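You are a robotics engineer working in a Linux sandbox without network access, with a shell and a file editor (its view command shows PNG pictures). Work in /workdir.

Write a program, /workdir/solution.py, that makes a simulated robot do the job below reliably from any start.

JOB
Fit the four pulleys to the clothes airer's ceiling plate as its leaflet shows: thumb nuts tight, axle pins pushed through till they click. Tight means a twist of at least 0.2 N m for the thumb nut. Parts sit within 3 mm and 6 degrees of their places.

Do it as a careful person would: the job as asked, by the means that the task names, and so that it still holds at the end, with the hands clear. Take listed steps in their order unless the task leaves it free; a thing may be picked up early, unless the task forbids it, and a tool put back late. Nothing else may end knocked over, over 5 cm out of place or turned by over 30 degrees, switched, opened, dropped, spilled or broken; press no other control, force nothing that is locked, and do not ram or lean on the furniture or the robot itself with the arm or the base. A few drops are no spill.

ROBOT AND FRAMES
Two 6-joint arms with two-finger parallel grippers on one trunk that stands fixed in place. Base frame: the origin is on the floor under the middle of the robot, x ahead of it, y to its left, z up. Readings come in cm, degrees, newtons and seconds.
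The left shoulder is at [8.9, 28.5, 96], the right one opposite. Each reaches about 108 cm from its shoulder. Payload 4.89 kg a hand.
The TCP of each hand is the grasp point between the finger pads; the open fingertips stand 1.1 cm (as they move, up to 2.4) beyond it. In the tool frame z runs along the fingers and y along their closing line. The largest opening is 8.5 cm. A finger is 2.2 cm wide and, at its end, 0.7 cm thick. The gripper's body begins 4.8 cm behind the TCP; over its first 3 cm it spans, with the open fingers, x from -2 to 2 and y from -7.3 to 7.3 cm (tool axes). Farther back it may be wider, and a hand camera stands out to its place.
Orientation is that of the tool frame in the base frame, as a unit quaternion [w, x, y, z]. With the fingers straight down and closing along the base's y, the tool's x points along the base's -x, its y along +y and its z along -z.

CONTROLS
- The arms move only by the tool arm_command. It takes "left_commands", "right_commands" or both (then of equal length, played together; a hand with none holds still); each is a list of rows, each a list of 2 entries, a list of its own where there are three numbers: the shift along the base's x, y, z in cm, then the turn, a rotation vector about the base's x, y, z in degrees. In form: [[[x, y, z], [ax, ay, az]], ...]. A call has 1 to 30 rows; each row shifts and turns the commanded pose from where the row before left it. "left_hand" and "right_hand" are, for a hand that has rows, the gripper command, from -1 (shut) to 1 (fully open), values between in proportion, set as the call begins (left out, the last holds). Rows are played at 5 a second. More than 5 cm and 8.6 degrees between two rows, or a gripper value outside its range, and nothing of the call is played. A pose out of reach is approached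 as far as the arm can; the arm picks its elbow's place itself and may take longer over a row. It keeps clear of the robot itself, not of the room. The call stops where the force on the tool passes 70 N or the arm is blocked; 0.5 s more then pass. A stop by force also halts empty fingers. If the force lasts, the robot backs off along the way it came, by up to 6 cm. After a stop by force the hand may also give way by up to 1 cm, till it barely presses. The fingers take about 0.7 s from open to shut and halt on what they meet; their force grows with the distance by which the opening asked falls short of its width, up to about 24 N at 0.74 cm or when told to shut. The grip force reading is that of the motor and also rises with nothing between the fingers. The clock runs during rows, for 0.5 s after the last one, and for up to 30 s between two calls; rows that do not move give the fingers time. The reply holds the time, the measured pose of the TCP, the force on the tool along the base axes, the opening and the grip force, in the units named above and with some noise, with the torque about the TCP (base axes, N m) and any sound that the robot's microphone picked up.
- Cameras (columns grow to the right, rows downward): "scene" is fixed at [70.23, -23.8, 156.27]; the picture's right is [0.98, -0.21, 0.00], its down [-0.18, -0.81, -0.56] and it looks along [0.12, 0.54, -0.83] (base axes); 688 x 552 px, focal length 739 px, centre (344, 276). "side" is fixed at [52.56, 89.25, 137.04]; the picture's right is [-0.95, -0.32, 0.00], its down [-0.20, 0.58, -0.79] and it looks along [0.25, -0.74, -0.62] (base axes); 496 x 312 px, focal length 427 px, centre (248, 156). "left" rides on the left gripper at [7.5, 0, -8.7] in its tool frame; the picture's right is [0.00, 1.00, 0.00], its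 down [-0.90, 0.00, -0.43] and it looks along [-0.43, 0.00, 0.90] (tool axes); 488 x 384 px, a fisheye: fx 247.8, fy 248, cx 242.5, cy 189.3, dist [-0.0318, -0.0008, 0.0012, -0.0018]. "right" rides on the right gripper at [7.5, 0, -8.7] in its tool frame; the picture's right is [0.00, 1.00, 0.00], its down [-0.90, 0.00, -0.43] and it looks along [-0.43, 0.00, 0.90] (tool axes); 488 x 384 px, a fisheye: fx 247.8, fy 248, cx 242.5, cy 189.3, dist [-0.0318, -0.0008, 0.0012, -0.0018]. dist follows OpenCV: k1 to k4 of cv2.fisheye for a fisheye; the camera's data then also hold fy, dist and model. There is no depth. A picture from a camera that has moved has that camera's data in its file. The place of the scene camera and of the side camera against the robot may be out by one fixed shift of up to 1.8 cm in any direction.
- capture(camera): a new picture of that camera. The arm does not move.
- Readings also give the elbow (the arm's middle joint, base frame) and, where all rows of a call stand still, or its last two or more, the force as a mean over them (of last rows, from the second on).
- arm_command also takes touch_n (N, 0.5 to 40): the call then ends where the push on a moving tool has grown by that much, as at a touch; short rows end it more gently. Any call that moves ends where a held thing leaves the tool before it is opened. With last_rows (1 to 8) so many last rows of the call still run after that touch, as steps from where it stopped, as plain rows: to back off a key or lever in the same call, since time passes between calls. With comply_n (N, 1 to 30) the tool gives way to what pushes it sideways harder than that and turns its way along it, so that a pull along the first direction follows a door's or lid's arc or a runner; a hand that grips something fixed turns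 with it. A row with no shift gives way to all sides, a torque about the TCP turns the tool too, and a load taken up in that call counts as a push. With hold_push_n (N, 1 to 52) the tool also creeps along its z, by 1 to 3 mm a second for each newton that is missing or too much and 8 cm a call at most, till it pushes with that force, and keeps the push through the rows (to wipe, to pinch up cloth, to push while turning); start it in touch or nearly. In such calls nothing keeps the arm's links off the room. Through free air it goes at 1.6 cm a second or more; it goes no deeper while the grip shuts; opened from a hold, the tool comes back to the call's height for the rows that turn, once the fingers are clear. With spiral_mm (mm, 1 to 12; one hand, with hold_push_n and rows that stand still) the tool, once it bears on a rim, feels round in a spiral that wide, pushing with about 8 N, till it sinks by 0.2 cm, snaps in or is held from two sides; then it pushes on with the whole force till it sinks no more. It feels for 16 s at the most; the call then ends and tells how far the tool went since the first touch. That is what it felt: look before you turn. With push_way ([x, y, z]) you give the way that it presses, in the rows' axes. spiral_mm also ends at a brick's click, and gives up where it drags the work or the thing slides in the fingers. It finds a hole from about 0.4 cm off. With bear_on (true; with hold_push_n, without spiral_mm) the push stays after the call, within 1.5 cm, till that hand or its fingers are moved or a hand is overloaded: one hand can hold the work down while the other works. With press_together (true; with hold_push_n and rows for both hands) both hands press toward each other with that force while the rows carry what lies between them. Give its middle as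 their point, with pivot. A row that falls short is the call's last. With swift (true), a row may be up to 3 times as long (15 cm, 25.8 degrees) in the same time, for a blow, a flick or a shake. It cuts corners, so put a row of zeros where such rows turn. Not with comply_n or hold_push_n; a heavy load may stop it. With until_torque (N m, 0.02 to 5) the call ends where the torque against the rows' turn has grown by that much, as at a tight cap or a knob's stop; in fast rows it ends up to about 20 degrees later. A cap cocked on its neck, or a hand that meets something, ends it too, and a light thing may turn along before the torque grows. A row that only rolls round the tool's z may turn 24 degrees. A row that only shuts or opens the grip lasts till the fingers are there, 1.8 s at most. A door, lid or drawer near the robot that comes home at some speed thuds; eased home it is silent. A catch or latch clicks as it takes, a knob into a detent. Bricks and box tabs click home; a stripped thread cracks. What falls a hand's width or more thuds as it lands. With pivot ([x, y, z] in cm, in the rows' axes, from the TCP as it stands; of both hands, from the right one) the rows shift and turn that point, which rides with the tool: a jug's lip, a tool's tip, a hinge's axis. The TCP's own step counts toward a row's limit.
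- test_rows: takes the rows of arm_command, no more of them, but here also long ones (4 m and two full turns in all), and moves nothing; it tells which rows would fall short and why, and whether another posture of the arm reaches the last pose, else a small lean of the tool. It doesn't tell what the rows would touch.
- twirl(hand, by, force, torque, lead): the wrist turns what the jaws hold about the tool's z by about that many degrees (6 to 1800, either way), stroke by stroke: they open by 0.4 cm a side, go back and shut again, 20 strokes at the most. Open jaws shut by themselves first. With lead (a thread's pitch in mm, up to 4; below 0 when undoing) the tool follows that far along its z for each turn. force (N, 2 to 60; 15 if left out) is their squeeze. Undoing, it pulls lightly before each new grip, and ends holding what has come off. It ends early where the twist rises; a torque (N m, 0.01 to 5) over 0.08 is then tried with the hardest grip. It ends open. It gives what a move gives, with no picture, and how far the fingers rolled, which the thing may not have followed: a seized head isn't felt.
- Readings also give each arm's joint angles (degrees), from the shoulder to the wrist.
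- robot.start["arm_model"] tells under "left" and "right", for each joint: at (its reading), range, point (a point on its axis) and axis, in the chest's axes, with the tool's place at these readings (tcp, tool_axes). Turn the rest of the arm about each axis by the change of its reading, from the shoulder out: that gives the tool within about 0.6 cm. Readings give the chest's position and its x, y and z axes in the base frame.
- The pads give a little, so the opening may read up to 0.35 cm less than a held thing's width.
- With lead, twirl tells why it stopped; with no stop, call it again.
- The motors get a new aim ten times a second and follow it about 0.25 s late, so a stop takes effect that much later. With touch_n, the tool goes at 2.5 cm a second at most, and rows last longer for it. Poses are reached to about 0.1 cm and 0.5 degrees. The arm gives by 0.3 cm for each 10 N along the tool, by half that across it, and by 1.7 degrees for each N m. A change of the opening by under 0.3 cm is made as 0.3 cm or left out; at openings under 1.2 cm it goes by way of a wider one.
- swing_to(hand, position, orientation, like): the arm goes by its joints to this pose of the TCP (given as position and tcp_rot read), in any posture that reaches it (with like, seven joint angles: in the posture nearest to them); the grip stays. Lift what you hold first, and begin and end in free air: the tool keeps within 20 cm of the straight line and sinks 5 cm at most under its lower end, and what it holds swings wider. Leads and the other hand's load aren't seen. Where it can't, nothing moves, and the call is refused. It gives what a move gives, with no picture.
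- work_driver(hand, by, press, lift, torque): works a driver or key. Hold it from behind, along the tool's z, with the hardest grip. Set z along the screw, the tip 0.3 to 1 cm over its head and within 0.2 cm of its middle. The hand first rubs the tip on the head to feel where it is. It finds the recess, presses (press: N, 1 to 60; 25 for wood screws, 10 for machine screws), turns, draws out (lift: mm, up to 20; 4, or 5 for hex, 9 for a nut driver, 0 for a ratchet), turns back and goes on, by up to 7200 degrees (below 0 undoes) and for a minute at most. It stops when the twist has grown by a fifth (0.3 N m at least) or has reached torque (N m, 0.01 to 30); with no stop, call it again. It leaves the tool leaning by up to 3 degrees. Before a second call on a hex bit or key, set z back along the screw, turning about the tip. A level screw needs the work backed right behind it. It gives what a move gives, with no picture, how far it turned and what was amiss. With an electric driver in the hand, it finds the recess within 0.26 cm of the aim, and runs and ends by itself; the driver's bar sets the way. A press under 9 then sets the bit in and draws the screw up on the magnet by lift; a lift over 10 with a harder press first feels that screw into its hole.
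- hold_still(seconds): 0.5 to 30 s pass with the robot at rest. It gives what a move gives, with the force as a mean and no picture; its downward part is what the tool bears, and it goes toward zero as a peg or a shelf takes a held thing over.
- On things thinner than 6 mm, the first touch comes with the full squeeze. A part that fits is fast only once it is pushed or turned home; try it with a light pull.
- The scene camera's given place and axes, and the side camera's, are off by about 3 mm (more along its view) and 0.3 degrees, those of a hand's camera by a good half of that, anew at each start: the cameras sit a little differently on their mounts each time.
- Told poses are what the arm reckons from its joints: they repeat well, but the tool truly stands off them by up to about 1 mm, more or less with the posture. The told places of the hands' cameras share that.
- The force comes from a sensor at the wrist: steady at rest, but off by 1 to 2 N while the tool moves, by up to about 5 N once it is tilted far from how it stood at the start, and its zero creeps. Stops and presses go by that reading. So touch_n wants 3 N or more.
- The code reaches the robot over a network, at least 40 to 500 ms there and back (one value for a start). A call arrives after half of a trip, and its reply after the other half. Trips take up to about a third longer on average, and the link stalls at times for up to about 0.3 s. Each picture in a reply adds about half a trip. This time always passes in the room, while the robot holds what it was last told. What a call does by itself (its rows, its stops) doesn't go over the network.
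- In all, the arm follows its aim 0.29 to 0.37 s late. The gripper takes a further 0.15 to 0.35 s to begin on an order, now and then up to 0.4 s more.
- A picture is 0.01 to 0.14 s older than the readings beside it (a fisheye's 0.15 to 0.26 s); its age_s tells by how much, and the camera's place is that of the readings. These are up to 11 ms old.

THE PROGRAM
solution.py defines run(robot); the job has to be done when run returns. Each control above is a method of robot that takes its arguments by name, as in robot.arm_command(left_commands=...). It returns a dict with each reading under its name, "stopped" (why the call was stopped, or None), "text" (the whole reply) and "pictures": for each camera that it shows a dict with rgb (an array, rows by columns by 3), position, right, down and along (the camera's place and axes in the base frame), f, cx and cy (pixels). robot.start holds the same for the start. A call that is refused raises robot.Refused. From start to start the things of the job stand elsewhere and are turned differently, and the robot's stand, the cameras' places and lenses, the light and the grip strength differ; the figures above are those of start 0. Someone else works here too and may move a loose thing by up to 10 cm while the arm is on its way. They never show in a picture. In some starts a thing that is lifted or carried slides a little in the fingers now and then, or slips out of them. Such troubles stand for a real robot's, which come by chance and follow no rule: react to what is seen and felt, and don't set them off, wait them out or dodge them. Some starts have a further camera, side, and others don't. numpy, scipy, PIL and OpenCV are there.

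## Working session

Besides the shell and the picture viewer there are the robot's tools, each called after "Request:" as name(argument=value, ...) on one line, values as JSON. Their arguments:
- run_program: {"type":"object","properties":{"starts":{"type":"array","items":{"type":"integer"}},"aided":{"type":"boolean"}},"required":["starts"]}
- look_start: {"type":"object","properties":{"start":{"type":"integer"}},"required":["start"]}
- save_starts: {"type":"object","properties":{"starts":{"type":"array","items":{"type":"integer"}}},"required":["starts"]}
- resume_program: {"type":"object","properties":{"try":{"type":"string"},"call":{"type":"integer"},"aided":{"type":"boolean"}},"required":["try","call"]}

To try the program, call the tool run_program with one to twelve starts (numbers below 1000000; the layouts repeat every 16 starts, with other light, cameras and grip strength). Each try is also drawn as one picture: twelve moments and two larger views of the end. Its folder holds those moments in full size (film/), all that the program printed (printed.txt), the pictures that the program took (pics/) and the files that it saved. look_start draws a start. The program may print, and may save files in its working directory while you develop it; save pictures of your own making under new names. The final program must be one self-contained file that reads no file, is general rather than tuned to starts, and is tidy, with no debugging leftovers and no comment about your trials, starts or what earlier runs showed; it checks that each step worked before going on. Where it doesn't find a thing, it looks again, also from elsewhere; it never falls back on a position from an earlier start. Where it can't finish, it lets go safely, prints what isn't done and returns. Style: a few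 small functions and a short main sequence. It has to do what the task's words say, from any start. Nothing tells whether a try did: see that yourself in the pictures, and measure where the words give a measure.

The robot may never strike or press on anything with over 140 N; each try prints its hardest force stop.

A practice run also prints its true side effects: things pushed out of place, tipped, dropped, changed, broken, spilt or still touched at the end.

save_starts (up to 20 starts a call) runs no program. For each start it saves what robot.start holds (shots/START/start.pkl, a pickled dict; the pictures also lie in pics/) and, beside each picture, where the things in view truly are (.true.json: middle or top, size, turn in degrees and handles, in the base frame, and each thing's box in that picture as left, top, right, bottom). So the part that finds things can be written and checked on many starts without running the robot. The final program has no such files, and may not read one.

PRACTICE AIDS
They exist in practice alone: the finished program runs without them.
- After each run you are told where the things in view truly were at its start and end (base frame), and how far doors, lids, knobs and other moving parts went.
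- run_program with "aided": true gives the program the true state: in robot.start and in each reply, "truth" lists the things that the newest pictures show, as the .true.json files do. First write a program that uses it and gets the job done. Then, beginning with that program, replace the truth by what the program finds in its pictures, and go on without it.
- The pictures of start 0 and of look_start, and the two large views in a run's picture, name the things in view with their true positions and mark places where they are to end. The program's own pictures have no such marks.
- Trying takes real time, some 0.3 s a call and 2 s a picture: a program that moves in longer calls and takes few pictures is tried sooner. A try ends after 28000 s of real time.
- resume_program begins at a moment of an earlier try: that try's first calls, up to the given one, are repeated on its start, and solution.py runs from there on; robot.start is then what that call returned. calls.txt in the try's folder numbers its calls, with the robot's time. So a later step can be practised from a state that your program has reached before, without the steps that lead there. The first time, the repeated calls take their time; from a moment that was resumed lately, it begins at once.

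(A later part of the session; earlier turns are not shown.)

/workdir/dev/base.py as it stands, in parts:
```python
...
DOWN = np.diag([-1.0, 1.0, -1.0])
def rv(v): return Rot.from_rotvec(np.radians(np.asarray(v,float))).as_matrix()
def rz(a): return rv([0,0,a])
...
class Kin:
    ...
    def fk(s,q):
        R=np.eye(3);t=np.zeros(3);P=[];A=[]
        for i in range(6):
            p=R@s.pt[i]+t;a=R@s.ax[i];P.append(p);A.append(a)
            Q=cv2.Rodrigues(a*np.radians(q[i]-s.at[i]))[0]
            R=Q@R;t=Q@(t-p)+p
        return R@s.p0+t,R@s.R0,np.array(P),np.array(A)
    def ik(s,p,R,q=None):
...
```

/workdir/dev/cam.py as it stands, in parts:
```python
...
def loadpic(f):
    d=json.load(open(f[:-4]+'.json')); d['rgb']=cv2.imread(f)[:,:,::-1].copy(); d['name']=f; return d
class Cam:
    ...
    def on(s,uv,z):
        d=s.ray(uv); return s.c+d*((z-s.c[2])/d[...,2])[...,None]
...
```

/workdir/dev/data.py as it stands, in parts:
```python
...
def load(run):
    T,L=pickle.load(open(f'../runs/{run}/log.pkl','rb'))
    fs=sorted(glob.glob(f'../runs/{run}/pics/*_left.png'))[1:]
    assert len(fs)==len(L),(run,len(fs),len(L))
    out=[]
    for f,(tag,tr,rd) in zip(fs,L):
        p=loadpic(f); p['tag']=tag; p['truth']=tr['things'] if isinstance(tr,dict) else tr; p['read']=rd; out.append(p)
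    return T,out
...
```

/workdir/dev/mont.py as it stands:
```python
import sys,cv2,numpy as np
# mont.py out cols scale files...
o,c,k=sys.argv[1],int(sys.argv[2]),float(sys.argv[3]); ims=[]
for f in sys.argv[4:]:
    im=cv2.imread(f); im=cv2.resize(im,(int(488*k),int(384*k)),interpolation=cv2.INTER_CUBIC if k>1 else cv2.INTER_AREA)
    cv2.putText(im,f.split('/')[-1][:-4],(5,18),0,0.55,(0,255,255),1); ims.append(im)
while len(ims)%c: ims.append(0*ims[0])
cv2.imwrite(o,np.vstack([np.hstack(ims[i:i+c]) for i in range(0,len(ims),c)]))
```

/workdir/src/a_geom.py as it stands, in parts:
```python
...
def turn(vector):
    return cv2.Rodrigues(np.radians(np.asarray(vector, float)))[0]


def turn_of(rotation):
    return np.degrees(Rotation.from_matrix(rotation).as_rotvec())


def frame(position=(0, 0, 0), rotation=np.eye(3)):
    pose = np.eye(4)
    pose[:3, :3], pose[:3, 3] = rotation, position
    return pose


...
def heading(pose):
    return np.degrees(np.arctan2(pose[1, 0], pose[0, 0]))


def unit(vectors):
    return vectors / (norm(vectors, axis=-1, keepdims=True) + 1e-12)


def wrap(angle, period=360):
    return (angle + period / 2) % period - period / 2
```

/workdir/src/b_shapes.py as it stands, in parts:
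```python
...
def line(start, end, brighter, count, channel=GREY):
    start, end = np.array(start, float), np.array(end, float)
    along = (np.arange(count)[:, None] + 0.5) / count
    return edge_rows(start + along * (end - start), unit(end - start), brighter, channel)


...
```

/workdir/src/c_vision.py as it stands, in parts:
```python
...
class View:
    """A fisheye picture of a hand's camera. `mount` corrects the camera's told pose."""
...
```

View /workdir/v/a.png

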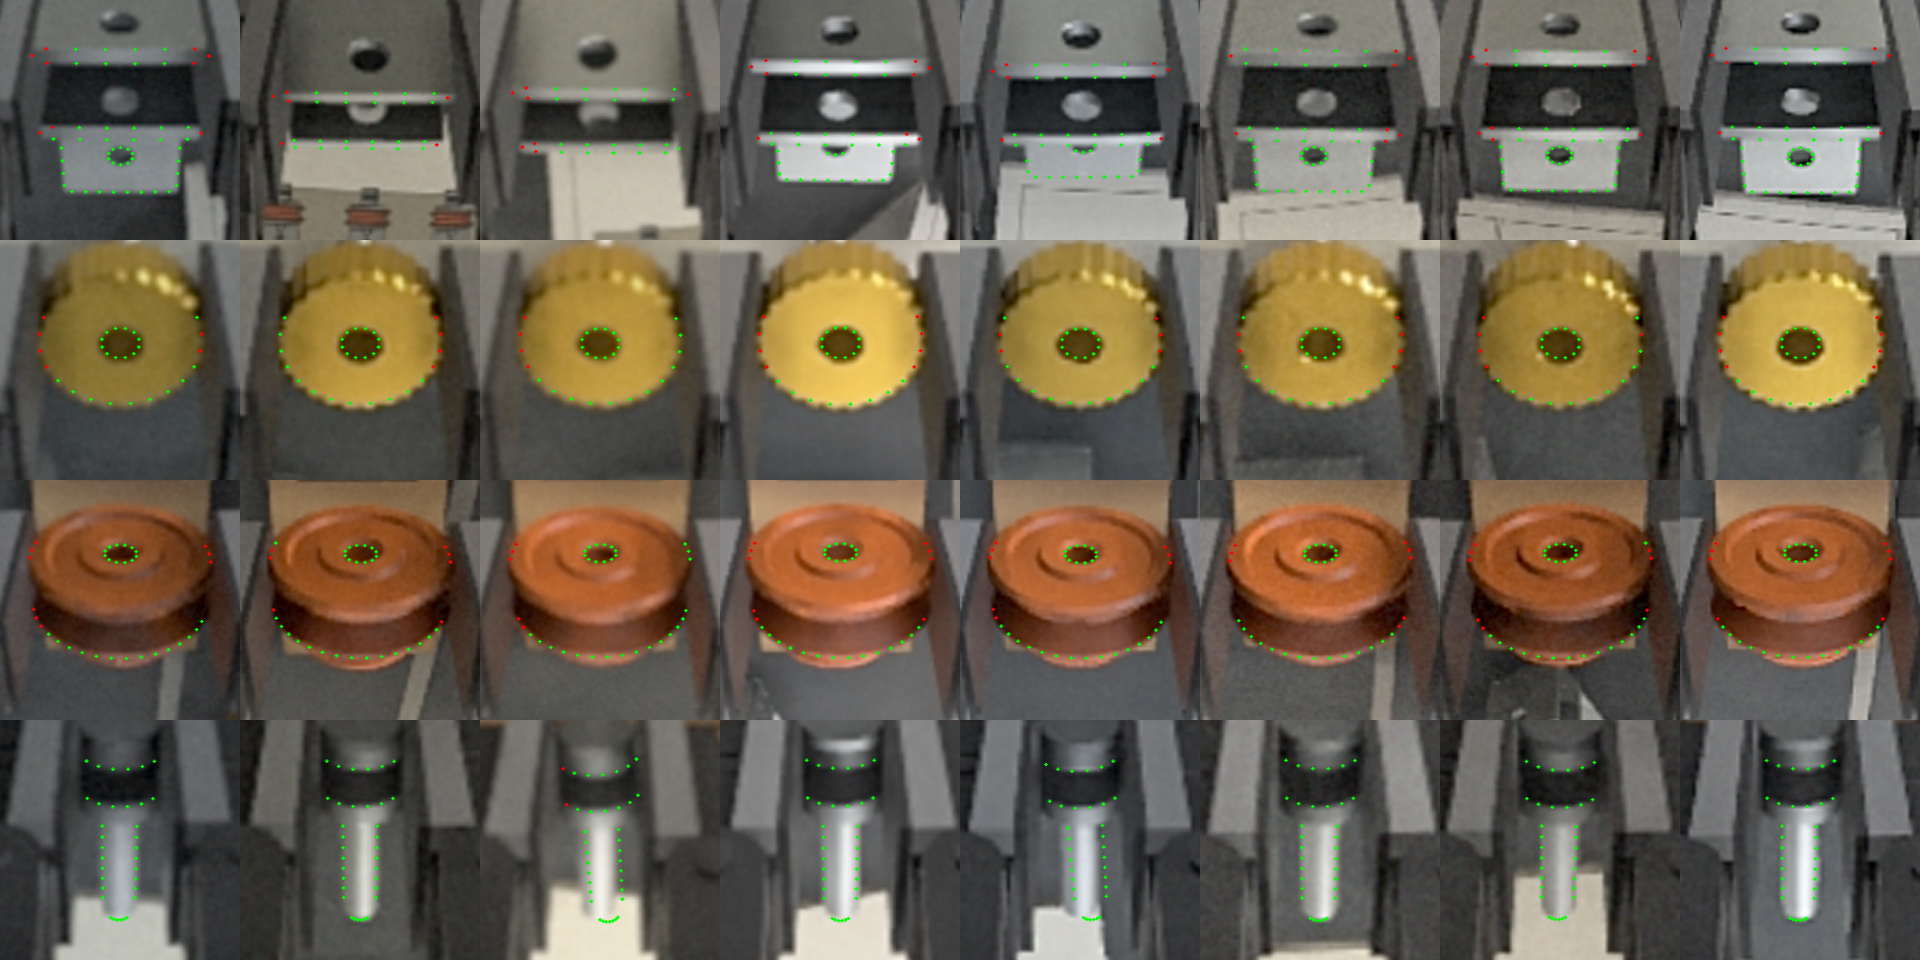

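```bash
cd /workdir; ls shots | head -20; ls shots/1/pics; python dev/mont.py v/a.png 3 1.3 runs/016_start97/pics/000_{right,side}.png runs/016_start97/pics/054_left.png runs/016_start101/pics/000_{right,side}.png runs/016_start101/pics/007_left.png
```

```text
0
1
10
11
12
13
14
15
2
3
4
5
6
7
8
9
000_left.json
000_left.png
000_left.true.json
000_right.json
000_right.png
000_right.true.json
000_scene.json
000_scene.png
000_scene.true.json
000_side.json
000_side.png
000_side.true.json
```

View /workdir/v/a.png

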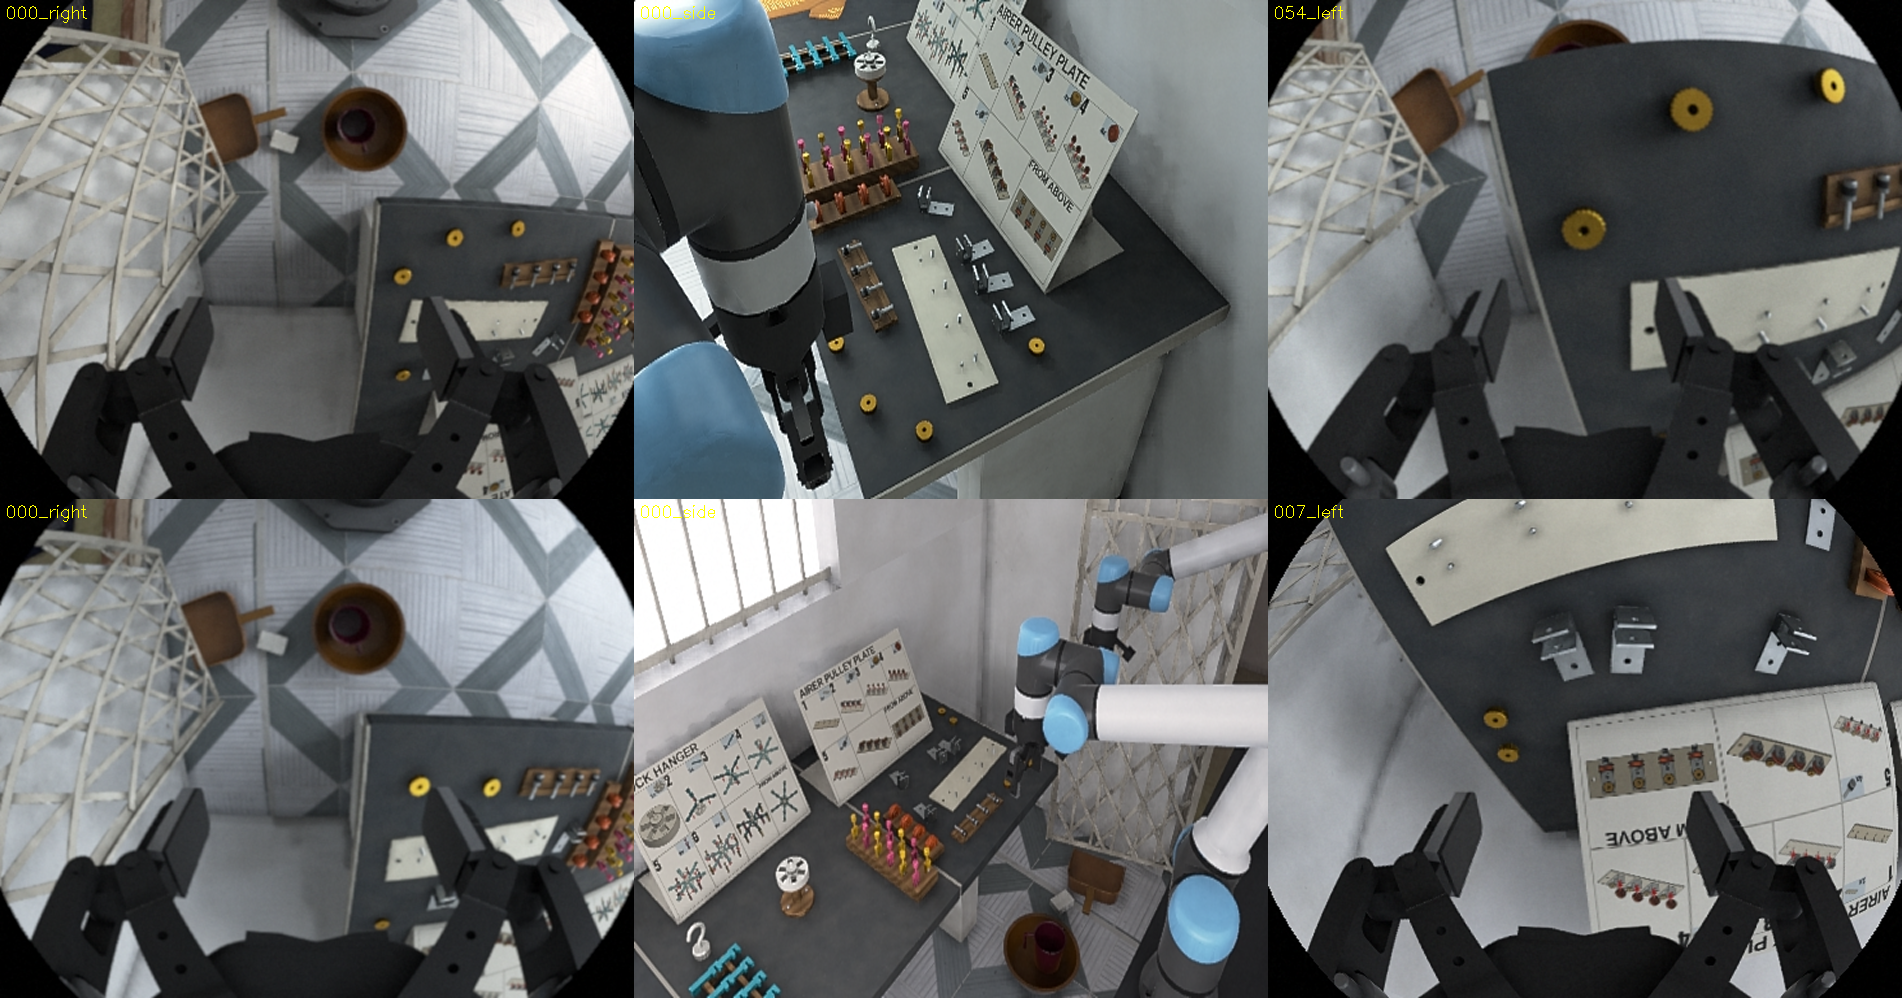

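```bash
cd /workdir/dev; python - <<'E'
from cam import *
for r,pts in (('97',[(235,195),(180,55),(205,305),(350,310)]),('101',[(222,698-499),(167,550-499),(210,815-499)])):
    c=Cam(loadpic(f'../runs/016_start{r}/pics/000_right.png'))
    print(r,c.c,c.on(np.array(pts)/1.3,0).round(0), c.on(np.array([(378,200),(360,420)] if r=='97' else [(365,215),(350,420)])/1.3,72).round(0))
s=pickle.load(open('../shots/0/start.pkl','rb'))
for h in ('left','right'):
    k=Kin(s,h); print(h,k.rng.tolist()); p,R,P,A=k.fk(k.at); print(p,'\n',P.round(1),'\n',A.round(2))
for i in range(16):
    s=pickle.load(open(f'../shots/{i}/start.pkl','rb')); print(i,s['left_position'],s['left_tcp_rot'],s['right_position'],s['right_tcp_rot'],np.array(s['right_joint angles']))
print(s.keys())
E
```

```text
97 [ 47.09 -12.51 113.23] [[ 80. -42.   0.]
 [ 25. -61.   0.]
 [131. -63.  -0.]
 [132.   3.  -0.]] [[ 60.  -4.  72.]
 [111.  -2.  72.]]
101 [ 46.55 -14.84 105.2 ] [[ 78. -48.   0.]
 [ 23. -65.   0.]
 [130. -60.   0.]] [[59. -9. 72.]
 [97. -9. 72.]]
left [[-170.0, 170.0], [-95.0, 112.0], [2.0, 164.0], [-66.0, 273.0], [-170.0, 170.0], [-175.0, 175.0]]
[ 55.035532  38.807996 102.5     ] 
 [[  6.   42.   96. ]
 [  8.9  28.5  96. ]
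 [  6.   41.3 138.5]
 [ 42.6  49.1 126.7]
 [ 45.3  36.7 126.7]
 [ 55.   38.8 116.7]] 
 [[ 0.    0.   -1.  ]
 [-0.21  0.98  0.  ]
 [-0.21  0.98  0.  ]
 [ 0.21 -0.98  0.  ]
 [ 0.98  0.21 -0.  ]
 [ 0.   -0.    1.  ]]
right [[-170.0, 170.0], [-95.0, 112.0], [2.0, 164.0], [-66.0, 273.0], [-170.0, 170.0], [-175.0, 175.0]]
[ 56.040144   0.337588 103.82    ] 
 [[  6.  -42.   96. ]
 [ -0.6 -29.9  96. ]
 [ 19.4 -33.9 135.5]
 [ 53.3 -15.6 128. ]
 [ 47.2  -4.4 128. ]
 [ 56.    0.3 118. ]] 
 [[ 0.    0.    1.  ]
 [-0.48  0.88  0.  ]
 [-0.48  0.88  0.  ]
 [ 0.48 -0.88  0.  ]
 [-0.88 -0.48 -0.  ]
 [ 0.    0.   -1.  ]]
0 [55.02, 38.82, 102.53] [0.0, 0.0, 1.0, 0.0] [56.04, 0.35, 103.82] [0.0, 0.0, 1.0, 0.0] [ 28.5  21.6   0.   79.4 101.   90.   28.5]
1 [62.64, 43.19, 95.47] [0.001, 0.0, 1.0, 0.0] [55.37, -8.57, 98.11] [0.0, 0.0, 1.0, 0.001] [ 21.1  16.    0.   95.8 111.8  89.9  21.1]
2 [52.73, 32.91, 103.16] [0.0, 0.0, 1.0, 0.0] [55.69, -6.42, 103.66] [0.0, 0.001, 1.0, 0.001] [ 22.9  15.7   0.   87.7 103.4  90.   23. ]
3 [55.55, 42.98, 95.57] [0.0, 0.0, 1.0, 0.0] [61.26, -13.36, 101.36] [0.0, 0.0, 1.0, 0.0] [ 15.   18.    0.   88.1 106.   90.   15. ]
4 [58.93, 50.44, 102.21] [0.0, 0.001, 1.0, 0.0] [64.5, -11.71, 99.15] [0.0, 0.001, 1.0, 0.0] [ 15.7  23.6   0.   83.6 107.2  90.   15.7]
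5 [62.88, 42.9, 104.51] [0.0, 0.0, 1.0, -0.001] [55.46, -8.2, 100.28] [0.0, 0.001, 1.0, 0.0] [ 21.4  15.3   0.   93.3 108.7  90.   21.5]
6 [53.71, 49.96, 106.25] [0.0, 0.0, 1.0, 0.0] [55.74, -5.88, 102.79] [0.001, 0.0, 1.0, 0.0] [ 23.4  16.4   0.   88.  104.5  90.   23.5]
7 [38.76, 46.02, 100.76] [0.001, 0.0, 1.0, 0.001] [55.95, 3.39, 100.1] [0.0, 0.001, 1.0, 0.0] [ 30.8  25.5   0.   79.4 104.9  90.   30.8]
8 [56.92, 49.05, 97.83] [0.0, 0.0, 1.0, 0.0] [55.27, -9.34, 103.06] [0.0, 0.001, 1.0, 0.0] [ 20.5  13.2   0.   91.7 104.9  90.   20.5]
9 [58.86, 43.0, 102.32] [0.0, 0.0, 1.0, -0.001] [64.11, -8.06, 100.58] [0.0, -0.001, 1.0, 0.0] [ 18.8  25.    0.   79.4 104.4  90.   18.7]
10 [62.39, 41.27, 101.58] [0.001, 0.0, 1.0, -0.001] [55.17, -9.86, 103.08] [0.0, 0.0, 1.0, 0.0] [ 20.   12.7   0.   92.3 105.   90.   20. ]
11 [47.14, 44.27, 97.2] [-0.001, 0.001, 1.0, 0.0] [55.61, -7.15, 104.7] [0.0, 0.001, 1.0, 0.0] [ 22.3  14.7   0.   87.4 102.2  90.   22.4]
12 [45.74, 39.85, 105.55] [0.0, 0.0, 1.0, 0.0] [55.46, -8.31, 99.55] [0.0, 0.002, 1.0, 0.001] [ 21.3  15.6   0.   94.1 109.7  89.9  21.4]
13 [54.15, 41.14, 102.88] [0.0, 0.0, 1.0, 0.0] [53.72, -15.98, 99.42] [0.0, 0.001, 1.0, 0.0] [ 14.4   8.5   0.  103.1 111.6  90.   14.4]
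14 [52.65, 45.22, 97.84] [0.0, 0.0, 1.0, 0.0] [64.08, -8.65, 96.71] [0.0, 0.001, 1.0, 0.0] [ 18.3  26.2   0.   83.5 109.7  90.   18.4]
15 [51.56, 46.37, 102.24] [0.0, 0.0, 1.0, 0.0] [55.94, -3.52, 99.81] [0.0, 0.001, 1.0, 0.0] [ 25.4  19.7   0.   88.2 107.8  90.   25.4]
dict_keys(['stopped', 'text', 'time', 'left_position', 'left_tcp_rot', 'left_ft_force', 'left_ft_torque', 'left_width', 'left_grasp_force', 'left_joint angles', 'left_elbow', 'right_position', 'right_tcp_rot', 'right_ft_force', 'right_ft_torque', 'right_width', 'right_grasp_force', 'right_joint angles', 'right_elbow', 'chest position', 'chest axes', 'pictures', 'arm_model'])
```

```bash
cd /workdir/dev; cat > reach3.py <<'E'
from cam import *
for i in range(16):
    s=pickle.load(open(f'../shots/{i}/start.pkl','rb')); k=Kin(s,'right')
    T=[]
    for f in glob.glob(f'../shots/{i}/pics/*.true.json'):
        t=json.load(open(f)); T+=t['things'] if isinstance(t,dict) else t
    pl=[t for t in T if 'plate' in t['name']][0]; yaw=(pl['yaw']+180)%180-90; P=np.r_[pl['centre'][:2],72.4]; out=[]
    for d in ([3.5,0,0],[2.35,-3.6,1.7],[3.5,-7.2,0],[3.5,-14.4,0],[-3.3,-14.4,0]):
        tip=P+rz(yaw)@d; row=[]
        for az in (40,65,90):
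            for lean in range(0,65,5):
                R=rv(rz(az)@[0,-lean,0])@DOWN
                qs=[k.ik(tip-2.37*R[:,2]+[0,0,z],R) for z in (-1,4)]
                if all(q is not None and q[2]>15 for q in qs): break
            row.append(lean)
        out.append(row)
    print(i,P[:2],yaw,out)
E
python reach3.py
```

```text
0 [78.5 26.3] 4.0 [[30, 30, 50], [20, 20, 30], [15, 20, 25], [10, 10, 10], [0, 0, 0]]
1 [81.7 18. ] -5.0 [[20, 20, 35], [10, 15, 20], [10, 10, 15], [0, 0, 0], [0, 0, 0]]
2 [82.5 18.5] 1.0 [[20, 25, 40], [15, 15, 25], [15, 15, 20], [5, 5, 5], [0, 0, 0]]
3 [86.3 17.5] 0.0 [[30, 35, 60], [20, 25, 40], [20, 20, 35], [10, 10, 20], [0, 0, 0]]
4 [80.  17.7] 4.0 [[15, 20, 25], [10, 10, 15], [10, 10, 10], [0, 0, 0], [0, 0, 0]]
5 [81.1 11.6] 2.0 [[10, 10, 15], [5, 5, 5], [0, 0, 0], [0, 0, 0], [0, 0, 0]]
6 [81.4 28.4] -4.0 [[40, 45, 60], [25, 30, 50], [25, 25, 40], [10, 15, 20], [0, 0, 0]]
7 [79.5 29.3] 6.0 [[40, 40, 60], [25, 30, 45], [25, 25, 40], [15, 15, 25], [0, 0, 0]]
8 [76.5 19.3] 1.0 [[10, 15, 20], [5, 5, 10], [5, 5, 5], [0, 0, 0], [0, 0, 0]]
9 [75.4 23.6] 11.0 [[20, 20, 25], [10, 10, 15], [10, 10, 15], [5, 5, 5], [0, 0, 0]]
10 [71.7 17.9] -1.0 [[0, 0, 0], [0, 0, 0], [0, 0, 0], [0, 0, 0], [0, 0, 0]]
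11 [77.2 27.1] 2.0 [[25, 30, 45], [20, 20, 25], [15, 15, 25], [5, 5, 10], [0, 0, 0]]
12 [75.1 21.3] 3.0 [[15, 15, 20], [5, 5, 10], [5, 5, 5], [0, 0, 0], [0, 0, 0]]
13 [81.3 17.5] 0.0 [[20, 20, 30], [10, 15, 20], [10, 10, 15], [0, 0, 0], [0, 0, 0]]
14 [78.  23.2] 0.0 [[20, 25, 35], [15, 15, 20], [10, 10, 15], [0, 0, 0], [0, 0, 0]]
15 [74.9 21.6] -1.0 [[15, 15, 20], [5, 5, 10], [0, 0, 0], [0, 0, 0], [0, 0, 0]]
```

```bash
cd /workdir; for i in 006 007 008 009 010; do echo == $i; wc -l runs/${i}_start0/printed.txt; done; cat dev/e6.py | head -60; grep -n -i "twirl\|until_torque" dev/e*.py | cut -c1-220
```

```text
== 006
59 runs/006_start0/printed.txt
== 007
40 runs/007_start0/printed.txt
== 008
43 runs/008_start0/printed.txt
== 009
71 runs/009_start0/printed.txt
== 010
138 runs/010_start0/printed.txt
def tr(robot,name,near):
    T=robot.capture(camera='left')['truth']
    if isinstance(T,dict): T=T['things']
    T=[t for t in T if name in t['name']]
    t=min(T,key=lambda t:np.linalg.norm(np.array(t['centre'])-near)); return np.array(t['centre']),t['yaw']
def run(robot):
    L=Arm(robot,'left');Rt=Arm(robot,'right')
    YR=rz(3);C=np.array([75.0,37.05,74.9]);a=YR[:,0];b=YR[:,1]
    H=np.array([78.3,26.3,72.4])+rz(5)@[-1,-5,0]; HR=rz(40)@ry(-22)@DOWN; H=H-2.4*HR[:,2]
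    Rt.go(H+[0,0,8],HR,grip=0);Rt.go(H+[0,0,.7]);Rt.by([0,0,-1.5],step=.2,touch_n=4)
    Rt.rows([Z]*8,hold_push_n=45,push_way=[0,0,-1],bear_on=True)
    T=C-5.5*a+[0,0,1.92]
    L.go(T+[0,0,3],YR@DOWN);L.go(T,still=2);L.shot()
    F0=np.array(L.last['left_mean force'])
    click=False
    for k in range(22):
        F=np.array(L.last['left_mean force'])-F0
        if -F@a>17:break
        d=.2*a+.7*(b*(F@b)/27+np.array([0,0,F[2]/22]))
        L.by(d,step=.1,still=3);print(k,'Fm',(np.array(L.last['left_mean force'])-F0)@YR,'adv',(L.pose()[0]-T)@YR)
        if k%3==2:L.truth('pin','plate','wheel')
        if 'click' in L.last['text']:click=True;break
    L.truth('pin','plate','wheel')
    L.rows([Z]*3,grip=2.4);L.p,L.R=L.pose();L.by([0,0,6]);L.truth('pin','plate','wheel','yoke')
    yc,yy=tr(robot,'yoke',C);pc,_=tr(robot,'pin',C);YR=rz(yy+90);a=YR[:,0];C=yc-2.475*a;C[2]=74.9
    back=(pc-C)@a-2.1;print('head back',back)
    SR=YR@ry(-8)@rz(-90)@DOWN
    mid=C+a*(back+1.05)/2+[0,0,.25];w=1.05-back
    T=mid-2.2*SR[:,2]
    L.go(T+[0,0,5],SR,grip=w+1.0);L.shot();L.go(T,step=.5,touch_n=4);L.shot()
    for ww in (w+.2,w-.3,w-.7,w-1.2,0):
        L.rows([Z]*5,grip=ww);L.truth('pin','plate')
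    L.rows([Z]*4,grip=w+1);L.by([0,0,5]);L.truth('pin','plate','wheel','yoke')
    S,_=tr(robot,'nut',C+4.6*a);S[2]=75.2
    L.go(S+[0,0,5],rz(60)@DOWN,grip=3.6);L.go(S,step=1.,touch_n=4)
    L.rows([Z]*4,grip=0);L.truth('nut')
    L.rows([[[0,0,0],[0,0,-4]]]*12,until_torque=.22);L.truth('nut','plate')
    L.rows([[[0,0,0],[0,0,-4]]]*12,until_torque=.15);L.truth('nut','plate')
    L.rows([Z]*3,grip=3.6);L.p,L.R=L.pose();L.go(L.p,rz(60)@DOWN)
    L.last=robot.twirl(hand='left',by=60,force=40,torque=.3,lead=1.0);L.p,L.R=L.pose();L.rep('twirl');L.truth('nut','plate')
    L.last=robot.twirl(hand='left',by=60,force=40,torque=.4,lead=1.0);L.p,L.R=L.pose();L.rep('twirl');L.truth('nut','plate')
    L.by([0,0,6]);Rt.p,Rt.R=Rt.pose();Rt.by([0,0,8])
dev/e3.py:10:        if k<4: L.rows([Z]*3+[[[0,0,-.1*23/360],[0,0,-23]]]*14,grip=0,until_torque=.12)
dev/e3.py:11:        else: L.rows([Z]*3+[[[0,0,0],[0,0,-12]]]*27,grip=0,until_torque=.12,hold_push_n=10)
dev/e4.py:9:        L.rows([Z]*3+[[[0,0,-.1*12/360],[0,0,-12]]]*22,grip=0,until_torque=.1)
dev/e6.py:37:    L.rows([[[0,0,0],[0,0,-4]]]*12,until_torque=.22);L.truth('nut','plate')
dev/e6.py:38:    L.rows([[[0,0,0],[0,0,-4]]]*12,until_torque=.15);L.truth('nut','plate')
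dev/e6.py:40:    L.last=robot.twirl(hand='left',by=60,force=40,torque=.3,lead=1.0);L.p,L.R=L.pose();L.rep('twirl');L.truth('nut','plate')
dev/e6.py:41:    L.last=robot.twirl(hand='left',by=60,force=40,torque=.4,lead=1.0);L.p,L.R=L.pose();L.rep('twirl');L.truth('nut','plate')
dev/e7.py:10:        L.rows([[[0,0,0],[0,0,-2.5]]]*(28 if th<.08 else 16),until_torque=th);L.truth('nut','plate')
dev/e7.py:14:        L.rows([[[0,0,0],[0,0,-sp]]]*(8 if sp<10 else 5),until_torque=th);L.truth('nut','plate')
dev/e8.py:10:        L.last=robot.twirl(hand='left',by=240,force=24,torque=th,lead=1.0);L.p,L.R=L.pose();L.rep('twirl');L.truth('nut','plate')
```

```bash
cd /workdir; cat dev/e3.py dev/e4.py; for i in 003 004 005 006; do echo == $i; head -3 runs/${i}_start0/calls.txt | cut -c1-150; done; grep -l "k<4" runs/0*/solution.py; cut -c1-230 runs/005_start0/printed.txt | head -50
```

```text
def run(robot):
    L=Arm(robot,'left')
    L.by([-.09,-.11,0],still=2)
    L.by([0,0,-1.2],step=.1,touch_n=4)
    L.by([0,0,0],still=5,hold_push_n=5);L.truth('nut','plate')
    L.rows([[[0,0,0],[0,0,-23]]]*7,hold_push_n=4);L.truth('nut','plate')
    for k in range(9):
        j=L.last['left_joint angles'][-1]
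        L.rows([Z]*3+[[[0,0,0],[0,0,(160-j)/14]]]*14,grip=3.6)
        if k<4: L.rows([Z]*3+[[[0,0,-.1*23/360],[0,0,-23]]]*14,grip=0,until_torque=.12)
        else: L.rows([Z]*3+[[[0,0,0],[0,0,-12]]]*27,grip=0,until_torque=.12,hold_push_n=10)
        st=L.last['stopped'];L.truth('nut','plate')
        if st:break
    L.rows([Z]*3,hold_push_n=15)
    for k in range(6):
        L.rows([[[0,0,0],[0,0,-1.5]]]*2+[Z]*3,hold_push_n=15)
        if abs(L.last['left_ft_torque'][2])>.3:break
    L.truth('nut','plate')
    L.rows([Z]*3,grip=3.8)
    L.by([0,0,6]);L.go(L.p,DOWN);L.truth('nut','plate','yoke')
    W=np.array([84.95,47.3,74.4]);WR=rz(-2)@DOWN
    L.go(W+[0,0,7],WR,grip=4.8);L.shot();L.go(W+[0,0,1.7],step=1.5,still=2);L.shot();L.rows([Z]*4,grip=0);L.shot();L.by([0,0,5]);L.truth('wheel')
def run(robot):
    L=Arm(robot,'left')
    YR=rz(3);Y=np.array([77.6,37.1,72.4]);C=Y+YR@[-2.475,0,0];S=np.array([79.7,37.2,72.4])
    L.go(C+[0,0,8],YR@DOWN);L.go(C+[0,0,7.0],still=2);L.shot()
    L.go(C+[0,0,3.5],step=.2,touch_n=3);L.truth('wheel','yoke')
    L.rows([Z]*3,grip=4.8);L.p,L.R=L.pose();L.by([0,0,5]);L.truth('wheel','yoke')
    L.go(S+[0,0,8],rz(100)@DOWN,grip=3.6);L.go(S+[0,0,3.25],step=1.5,touch_n=5)
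    for k in range(4):
        L.rows([Z]*3+[[[0,0,-.1*12/360],[0,0,-12]]]*22,grip=0,until_torque=.1)
        st=L.last['stopped'];L.truth('nut','plate')
        if st:break
        L.rows([Z]*3+[[[0,0,0],[0,0,22]]]*12,grip=3.6)
    L.by([0,0,-.3],still=2)
    for k in range(12):
        L.rows([[[0,0,0],[0,0,-1.5]]]*2+[Z]*2)
        if abs(L.last['left_ft_torque'][2])>.33:break
    L.truth('nut','plate')
    L.rows([Z]*3,grip=3.6);L.p,L.R=L.pose()
    L.by([0,0,6]);L.go(L.p,DOWN);L.truth('nut','plate','yoke','wheel')
    P=np.array([65.53,37.0,73.5]);PR=rz(2);G=P+PR@[-1.9,0,0]
    L.go(G+[0,0,7],PR@DOWN,grip=1.8);L.go(G+[0,0,3.4],still=2);L.shot();L.go(G+[0,0,1.3],step=.1,touch_n=3);L.shot()
    L.by([0,0,.15],still=1);L.rows([Z]*4,grip=0);L.shot();L.by([0,0,4]);L.truth('pin')
== 003
1 3.0 s arm_command
2 4.4 s hold_still
3 6.0 s hold_still
== 004
1 3.0 s arm_command
2 4.4 s hold_still
3 6.0 s hold_still
== 005
1 3.0 s arm_command
2 4.4 s hold_still
3 6.0 s hold_still
== 006
1 3.0 s arm_command
2 4.4 s hold_still
3 6.0 s hold_still
runs/005_start0/solution.py
go 100.3 l [80.   37.24 77.08] err [ 0.05  0.01 -0.01] [0. 0. 0.] F [-0.2, 0.2, -0.6] [-0.03, -0.03, 0.0] w 2.52 24.0 
go 104.2 l [79.89 37.25 75.97] err [-0.06  0.02  0.08] [0. 0. 0.] F [-1.5, 0.1, 0.2] [0.03, -0.03, -0.01] w 2.52 23.7 stopped in row 13 (left hand): the force on the tool changed by as much as was asked; the commanded pose now lie
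    >> stopped in row 13 (left hand): the force on the tool changed by as much as was asked; the commanded pose now lies on the row's line, as far along as the tool got
go 106.5 l [79.89 37.25 75.97] err [0. 0. 0.] [0. 0. 0.] F [-2.0, 0.1, 4.3] [0.05, 0.04, -0.01] w 2.52 23.2 
    T ceiling plate [78.5, 26.3, 72.9] -86.0 0 [72.0, 73.9]
    T thumb nut [80.0, 37.2, 74.0] 139.0 0 [73.3, 74.7]
rows 109.9 l [80.02 37.28 75.92] err [ 0.13  0.03 -0.05] [ 0.09 -0.25 -0.05] F [0.4, 2.6, 2.5] [0.01, 0.03, 0.02] w 2.52 23.7 
    T ceiling plate [78.5, 26.3, 72.9] -86.0 0 [72.0, 73.9]
    T thumb nut [80.0, 37.2, 74.0] -22.0 0 [73.2, 74.7]
rows 115.6 l [79.94 37.2  75.78] err [-0.08 -0.08 -0.14] [-0.31  0.22 -0.21] F [-0.1, 0.0, 0.0] [0.0, -0.02, 0.0] w 3.64 0.1 
rows 120.7 l [79.96 37.23 75.68] err [-0.06 -0.05 -0.15] [-0.27  0.17 -0.3 ] F [0.2, -0.1, 0.4] [0.03, -0.02, 0.03] w 2.56 23.6 
    T ceiling plate [78.5, 26.3, 72.9] -86.0 0 [72.0, 73.9]
    T thumb nut [80.0, 37.2, 73.9] 16.0 0 [73.2, 74.6]
rows 126.4 l [79.95 37.22 75.64] err [-0.07 -0.06 -0.19] [-0.08  0.2  -0.02] F [-0.3, 0.3, -0.5] [-0.03, -0.06, 0.0] w 3.64 0.1 
rows 131.5 l [79.95 37.24 75.57] err [-0.07 -0.04 -0.17] [-0.02  0.11 -0.34] F [0.5, 0.2, 0.0] [-0.01, 0.0, 0.03] w 2.6 23.9 
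    T ceiling plate [78.5, 26.3, 72.9] -86.0 0 [72.0, 73.9]
    T thumb nut [80.0, 37.2, 73.8] 54.0 0 [73.1, 74.5]
rows 137.1 l [79.94 37.22 75.55] err [-0.08 -0.06 -0.19] [-0.21  0.1  -0.15] F [-0.2, 0.0, 0.2] [0.0, -0.05, 0.01] w 3.56 0.0 
rows 142.1 l [79.95 37.22 75.45] err [-0.07 -0.06 -0.2 ] [-0.11 -0.03 -0.23] F [-0.5, 0.3, 2.8] [-0.02, -0.07, 0.03] w 2.56 23.7 
    T ceiling plate [78.5, 26.3, 72.9] -86.0 0 [72.0, 73.9]
    T thumb nut [80.0, 37.2, 73.7] 92.0 0 [73.0, 74.4]
rows 147.6 l [79.91 37.2  75.35] err [-0.11 -0.08 -0.3 ] [-0.19  0.21 -0.05] F [0.0, -0.2, -0.3] [0.02, -0.01, 0.0] w 3.64 0.1 
rows 152.7 l [79.93 37.16 75.3 ] err [-0.09 -0.12 -0.26] [-0.14  0.09 -0.36] F [-0.1, 0.0, 2.8] [0.02, 0.0, 0.03] w 2.48 23.8 
    T ceiling plate [78.5, 26.2, 72.9] -86.0 0 [72.0, 73.9]
    T thumb nut [80.0, 37.2, 73.6] 129.0 0 [72.9, 74.3]
rows 158.5 l [79.91 37.16 75.26] err [-0.11 -0.12 -0.3 ] [-0.42  0.24 -0.15] F [-0.2, 0.2, 0.1] [-0.03, -0.05, -0.01] w 3.6 0.0 
rows 163.3 l [79.93 37.13 75.07] err [-0.09 -0.15 -0.49] [  -0.15    0.08 -125.55] F [-0.9, -0.4, 1.0] [0.02, -0.02, -0.03] w 2.52 23.6 stopped in row 12 (left hand): the torque grew by the amount asked; the commanded pose is now 
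    >> stopped in row 12 (left hand): the torque grew by the amount asked; the commanded pose is now the measured one
    T ceiling plate [78.5, 26.2, 72.9] -86.0 0 [72.0, 73.9]
    T thumb nut [79.9, 37.1, 73.6] 35.0 0 [72.9, 74.3]
rows 165.8 l [79.93 37.13 75.06] err [ 0.    0.   -0.01] [-0.    0.    0.16] F [-5.6, 0.2, 16.6] [-0.02, 0.1, 0.03] w 2.52 23.7 
rows 168.0 l [79.93 37.13 75.06] err [0. 0. 0.] [0.09 0.07 0.07] F [-4.5, 0.2, 14.3] [-0.05, 0.1, 0.07] w 2.52 23.8 
rows 170.1 l [79.93 37.13 75.06] err [0. 0. 0.] [-0.16  0.03 -0.12] F [-4.1, 0.2, 14.7] [-0.02, 0.15, 0.09] w 2.52 24.3 
rows 172.2 l [79.93 37.13 75.06] err [0. 0. 0.] [ 0.16 -0.03  0.3 ] F [-4.6, 0.1, 14.9] [-0.03, 0.07, 0.08] w 2.52 23.8 
rows 174.4 l [79.94 37.13 75.05] err [ 0.01  0.   -0.01] [-0.12  0.19  0.52] F [-3.4, -0.3, 14.5] [-0.04, 0.16, 0.49] w 2.52 23.6 
    T ceiling plate [78.5, 26.2, 72.9] -86.0 0 [72.0, 73.9]
    T thumb nut [79.9, 37.1, 73.6] 24.0 0 [72.9, 74.3]
rows 177.6 l [79.97 37.11 75.08] err [ 0.03 -0.02  0.03] [0. 0. 0.] F [0.9, -1.0, 2.5] [-0.01, 0.02, 0.02] w 3.84 0.1 
go 179.2 l [79.95 37.11 80.31] err [ 0.01 -0.02 -0.74] [-0.07 -0.32 -0.83] F [0.0, 0.2, -0.4] [-0.03, -0.01, 0.0] w 3.79 0.1 
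go 182.1 l [79.94 37.11 80.33] err [ 0.   -0.02 -0.72] [-0.46 -0.34 -0.8 ] F [0.1, -0.2, -0.3] [0.03, 0.0, 0.01] w 3.79 0.1 
    T ceiling plate [78.3, 26.3, 72.9] -85.0 0 [72.0, 73.9]
    T pulley yoke [77.5, 37.1, 74.1] -87.0 90 [72.4, 75.8]
    T thumb nut [79.6, 37.2, 73.6] 24.0 0 [72.9, 74.3]
go 184.6 l [84.93 47.27 80.73] err [-0.02 -0.03 -0.67] [-0.46 -0.11 -0.98] F [0.0, -0.1, 0.1] [0.02, -0.01, 0.0] w 4.8 0.0 
shot
go 187.7 l [85.   47.3  75.59] err [ 0.05  0.   -0.51] [-0.35 -0.11 -0.98] F [0.4, 0.2, 2.7] [0.04, -0.04, -0.01] w 4.84 0.4 
shot
rows 191.1 l [84.97 47.28 75.78] err [ 0.02 -0.02 -0.32] [-0.01 -0.34 -0.98] F [1.2, 0.3, 6.4] [0.02, 0.01, -0.02] w 3.72 24.0 
shot
go 193.4 l [84.97 47.29 80.34] err [ 0.02 -0.01 -0.76] [-0.12 -0.23 -0.98] F [0.1, 0.1, -0.2] [-0.01, -0.01, -0.01] w 3.72 24.0 
```

```bash
cd /workdir/src; cat > d_arm.py <<'E'

# ---------------------------------------------------------------- arms

class Setback(Exception):
    """A step did not work out and has to be begun again."""


def require(condition, complaint):
    if not condition:
        raise Setback(complaint)


def attitude(yaw, lean=(0, 0, 0)):
    """The tool pointing down, turned by yaw about the vertical and then tipped by `lean`."""
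    return turn(lean) @ turn(yaw * Z) @ DOWN


def yaw_and_lean(pose):
    fingers = pose[:3, 2]
    lean = unit(np.cross(-Z, fingers)) * np.degrees(np.arccos(np.clip(-fingers[2], -1, 1)))
    return heading(turn(-lean) @ pose[:3, :3] @ DOWN), lean


def raised(pose, height):
    return frame(height * Z) @ pose


class Arm:
    def __init__(self, robot, hand):
        self.robot, self.hand, self.reply = robot, hand, robot.start
        self.mount = np.zeros(6)
        model, joints = robot.start["arm_model"][hand], [0, 1, 3, 4, 5, 6]
        chest = frame(robot.start["chest position"], np.transpose(robot.start["chest axes"]))
        self.rest, self.ranges = (np.array(model[key])[joints] for key in ("at", "range"))
        self.pivots = at(chest, model["point"])[joints]
        self.axes = unit(np.array(model["axis"])[joints] @ chest[:3, :3].T)
        self.rest_pose = chest @ frame(model["tcp"], np.transpose(model["tool_axes"]))

    def read(self, name):
        return np.array(self.reply[f"{self.hand}_{name}"])

    def pose(self):
        w, *xyz = self.read("tcp_rot")
        return frame(self.read("position"), Rotation.from_quat([*xyz, w]).as_matrix())

    def joints_for(self, target):
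        """Joint angles that reach the pose, or None."""
        angles = self.rest.astype(float)
        for _ in range(40):
            chain, pivots, axes = np.eye(4), [], []
            for pivot, axis, angle in zip(self.pivots, self.axes, angles - self.rest):
                pivots.append(at(chain, pivot))
                axes.append(chain[:3, :3] @ axis)
                chain = chain @ frame(pivot, turn(angle * axis)) @ frame(-pivot)
            tool = chain @ self.rest_pose
            miss = np.r_[at(target) - at(tool), 0.35 * turn_of((target @ inv(tool))[:3, :3])]
            if norm(miss) < 0.02:
                return np.r_[angles[:5], wrap(angles[5])]
            gains = np.vstack([np.cross(axes, at(tool) - pivots).T, 20 * np.transpose(axes)])
            step = np.degrees(np.linalg.solve(gains.T @ gains + 0.3 * np.eye(6), gains.T @ miss))
            angles += step * min(1, 25 / abs(step[:5]).max())
            angles[2] = max(angles[2], 2)
        return None

    def reaches(self, target, headroom=7):
        """Whether the arm gets to the pose and straight above it, with the elbow still bent."""
        for height in (0, headroom):
            angles = self.joints_for(raised(target, height))
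            if angles is None or angles[2] < 16 or (abs(angles - self.ranges.mean(1))
                                                    > np.ptp(self.ranges, axis=1) / 2 - 2).any():
                return False
        return True

    def unwound(self, yaw, angles):
        """The yaw plus the whole turns with which the wrist joint stands at its angle."""
        return yaw + 360 * round((angles[[0, -1]] @ self.axes[[0, -1], 2] * [1] - yaw) / 360)

    def play(self, rows, opening=None, **options):
        """Play rows of (shift, turn). Tells whether they ran to their end."""
        if opening is not None:
            options[f"{self.hand}_hand"] = float(np.clip(opening / 4.25 - 1, -1, 1))
        for first in range(0, len(rows), 30):
            options[f"{self.hand}_commands"] = np.array(rows[first:first + 30], float).tolist()
            self.reply = self.robot.arm_command(**options)
            if self.reply["stopped"]:
                return False
        return True

    def shift(self, way, step=4.5, **options):
        count = int(norm(way) / step) + 1
        return self.play([(way / count, 0 * Z)] * count, **options)

    def grip(self, opening):
        self.play([(0 * Z, 0 * Z)] * 2, opening)
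        return float(self.read("width"))

    def go(self, target, opening=None):
        """Move through free air on a straight line."""
        start, angles = self.pose(), self.joints_for(target)
        require(angles is not None, "a pose is out of reach")
        (yaw0, lean0), (yaw1, lean1) = yaw_and_lean(start), yaw_and_lean(target)
        yaw0, yaw1 = self.unwound(yaw0, self.read("joint angles")), self.unwound(yaw1, angles)
        way = at(target) - at(start)
        count = int(max(norm(way) / 4.5, (abs(yaw1 - yaw0) + norm(lean1 - lean0)) / 8.4)) + 1
        turns = [attitude(yaw, lean) for yaw, lean in zip(np.linspace(yaw0, yaw1, count + 1),
                                                          np.linspace(lean0, lean1, count + 1))]
        rows = [(way / count, turn_of(b @ a.T)) for a, b in zip(turns, turns[1:])]
        require(self.play(rows + [(0 * Z, 0 * Z)], opening), "the arm was stopped on its way")
        require(norm(at(self.pose()) - at(target)) < 1, "the arm fell short")

    def aim(self, target, opening=None):
        """Go to the pose and take out what the arm then still stands off."""
        for _ in range(3):
            self.go(target, opening)
            miss, opening = inv(target) @ self.pose(), None
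            if norm(at(miss)) < 0.06 and norm(turn_of(miss[:3, :3])) < 0.4:
                break

    def give(self, force):
        """How far the arm gives under a force on the tool."""
        fingers = self.pose()[:3, 2]
        return 0.028 * force + 0.012 * (force @ fingers) * fingers

    def look(self):
        picture = self.robot.capture(camera=self.hand)["pictures"][self.hand]
        return View(picture, float(self.read("width")), self.mount)

E
python - <<'E'
import pickle,numpy as np
s=pickle.load(open('/workdir/shots/0/start.pkl','rb'))
print(s['arm_model']['left']); print(s['arm_model']['right']['axis'])
E
grep -h -o "stopped[^;]*;\?" /workdir/runs/0*/printed.txt | sed 's/row [0-9]*/row N/' | sort | uniq -c | sort -rn | head; grep -h -i "heard" /workdir/runs/0*/printed.txt | cut -c1-400 | head -5
```

```text
{'at': [-12.13, -0.17, 0.0, 107.65, 107.47, 90.0, -12.13], 'range': [[-170.0, 170.0], [-95.0, 112.0], [0.0, 0.0], [2.0, 164.0], [-66.0, 273.0], [-170.0, 170.0], [-175.0, 175.0]], 'point': [[6.0, 42.0, 0.0], [8.9, 28.51, 0.0], [8.9, 28.51, 0.0], [6.02, 41.29, 42.5], [42.58, 49.14, 30.72], [45.25, 36.73, 30.72], [55.02, 38.83, 20.72]], 'axis': [[0.0, 0.0, -1.0], [-0.2101, 0.9777, 0.0], [0.0, 0.0, 0.0], [-0.2101, 0.9777, 0.0], [0.2101, -0.9777, 0.0], [0.9777, 0.2101, -0.0003], [0.0003, 0.0, 1.0]], 'slides': [False, False, False, False, False, False, False], 'tcp': [55.01, 38.83, 6.51], 'tool_axes': [[-1.0, 0.0001, 0.0003], [0.0001, 1.0, 0.0], [-0.0003, 0.0, -1.0]]}
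[[0.0, 0.0, 1.0], [-0.4764, 0.8792, 0.0], [0.0, 0.0, 0.0], [-0.4764, 0.8792, 0.0], [0.4764, -0.8792, 0.0], [-0.8792, -0.4764, -0.0004], [0.0002, 0.0006, -1.0]]
     30 stopped in row N (left hand): the torque grew by the amount asked;
     20 stopped in row N (left hand): the force on the tool changed by as much as was asked;
      6 stopped in row N (right hand): the force on the tool changed by as much as was asked;
      5 stopped: the twist at the wrist rose to the torque asked for
      3 stopped', 'text', 'time', 'left_position', 'left_tcp_rot', 'left_ft_force', 'left_mean force', 'left_ft_torque', 'left_width', 'left_grasp_force', 'left_joint angles', 'left_elbow', 'right_position', 'right_tcp_rot', 'right_ft_force', 'right_mean force', 'right_ft_torque', 'right_width', 'right_grasp_force', 'right_joint angles', 'right_elbow', 'chest position', 'chest axes', 'fingers rolled', 'strokes', 'truth', 'pictures'])
      1 stopped', 'text', 'taken', 'truth', 'pictures'])
    >> heard: snap
```

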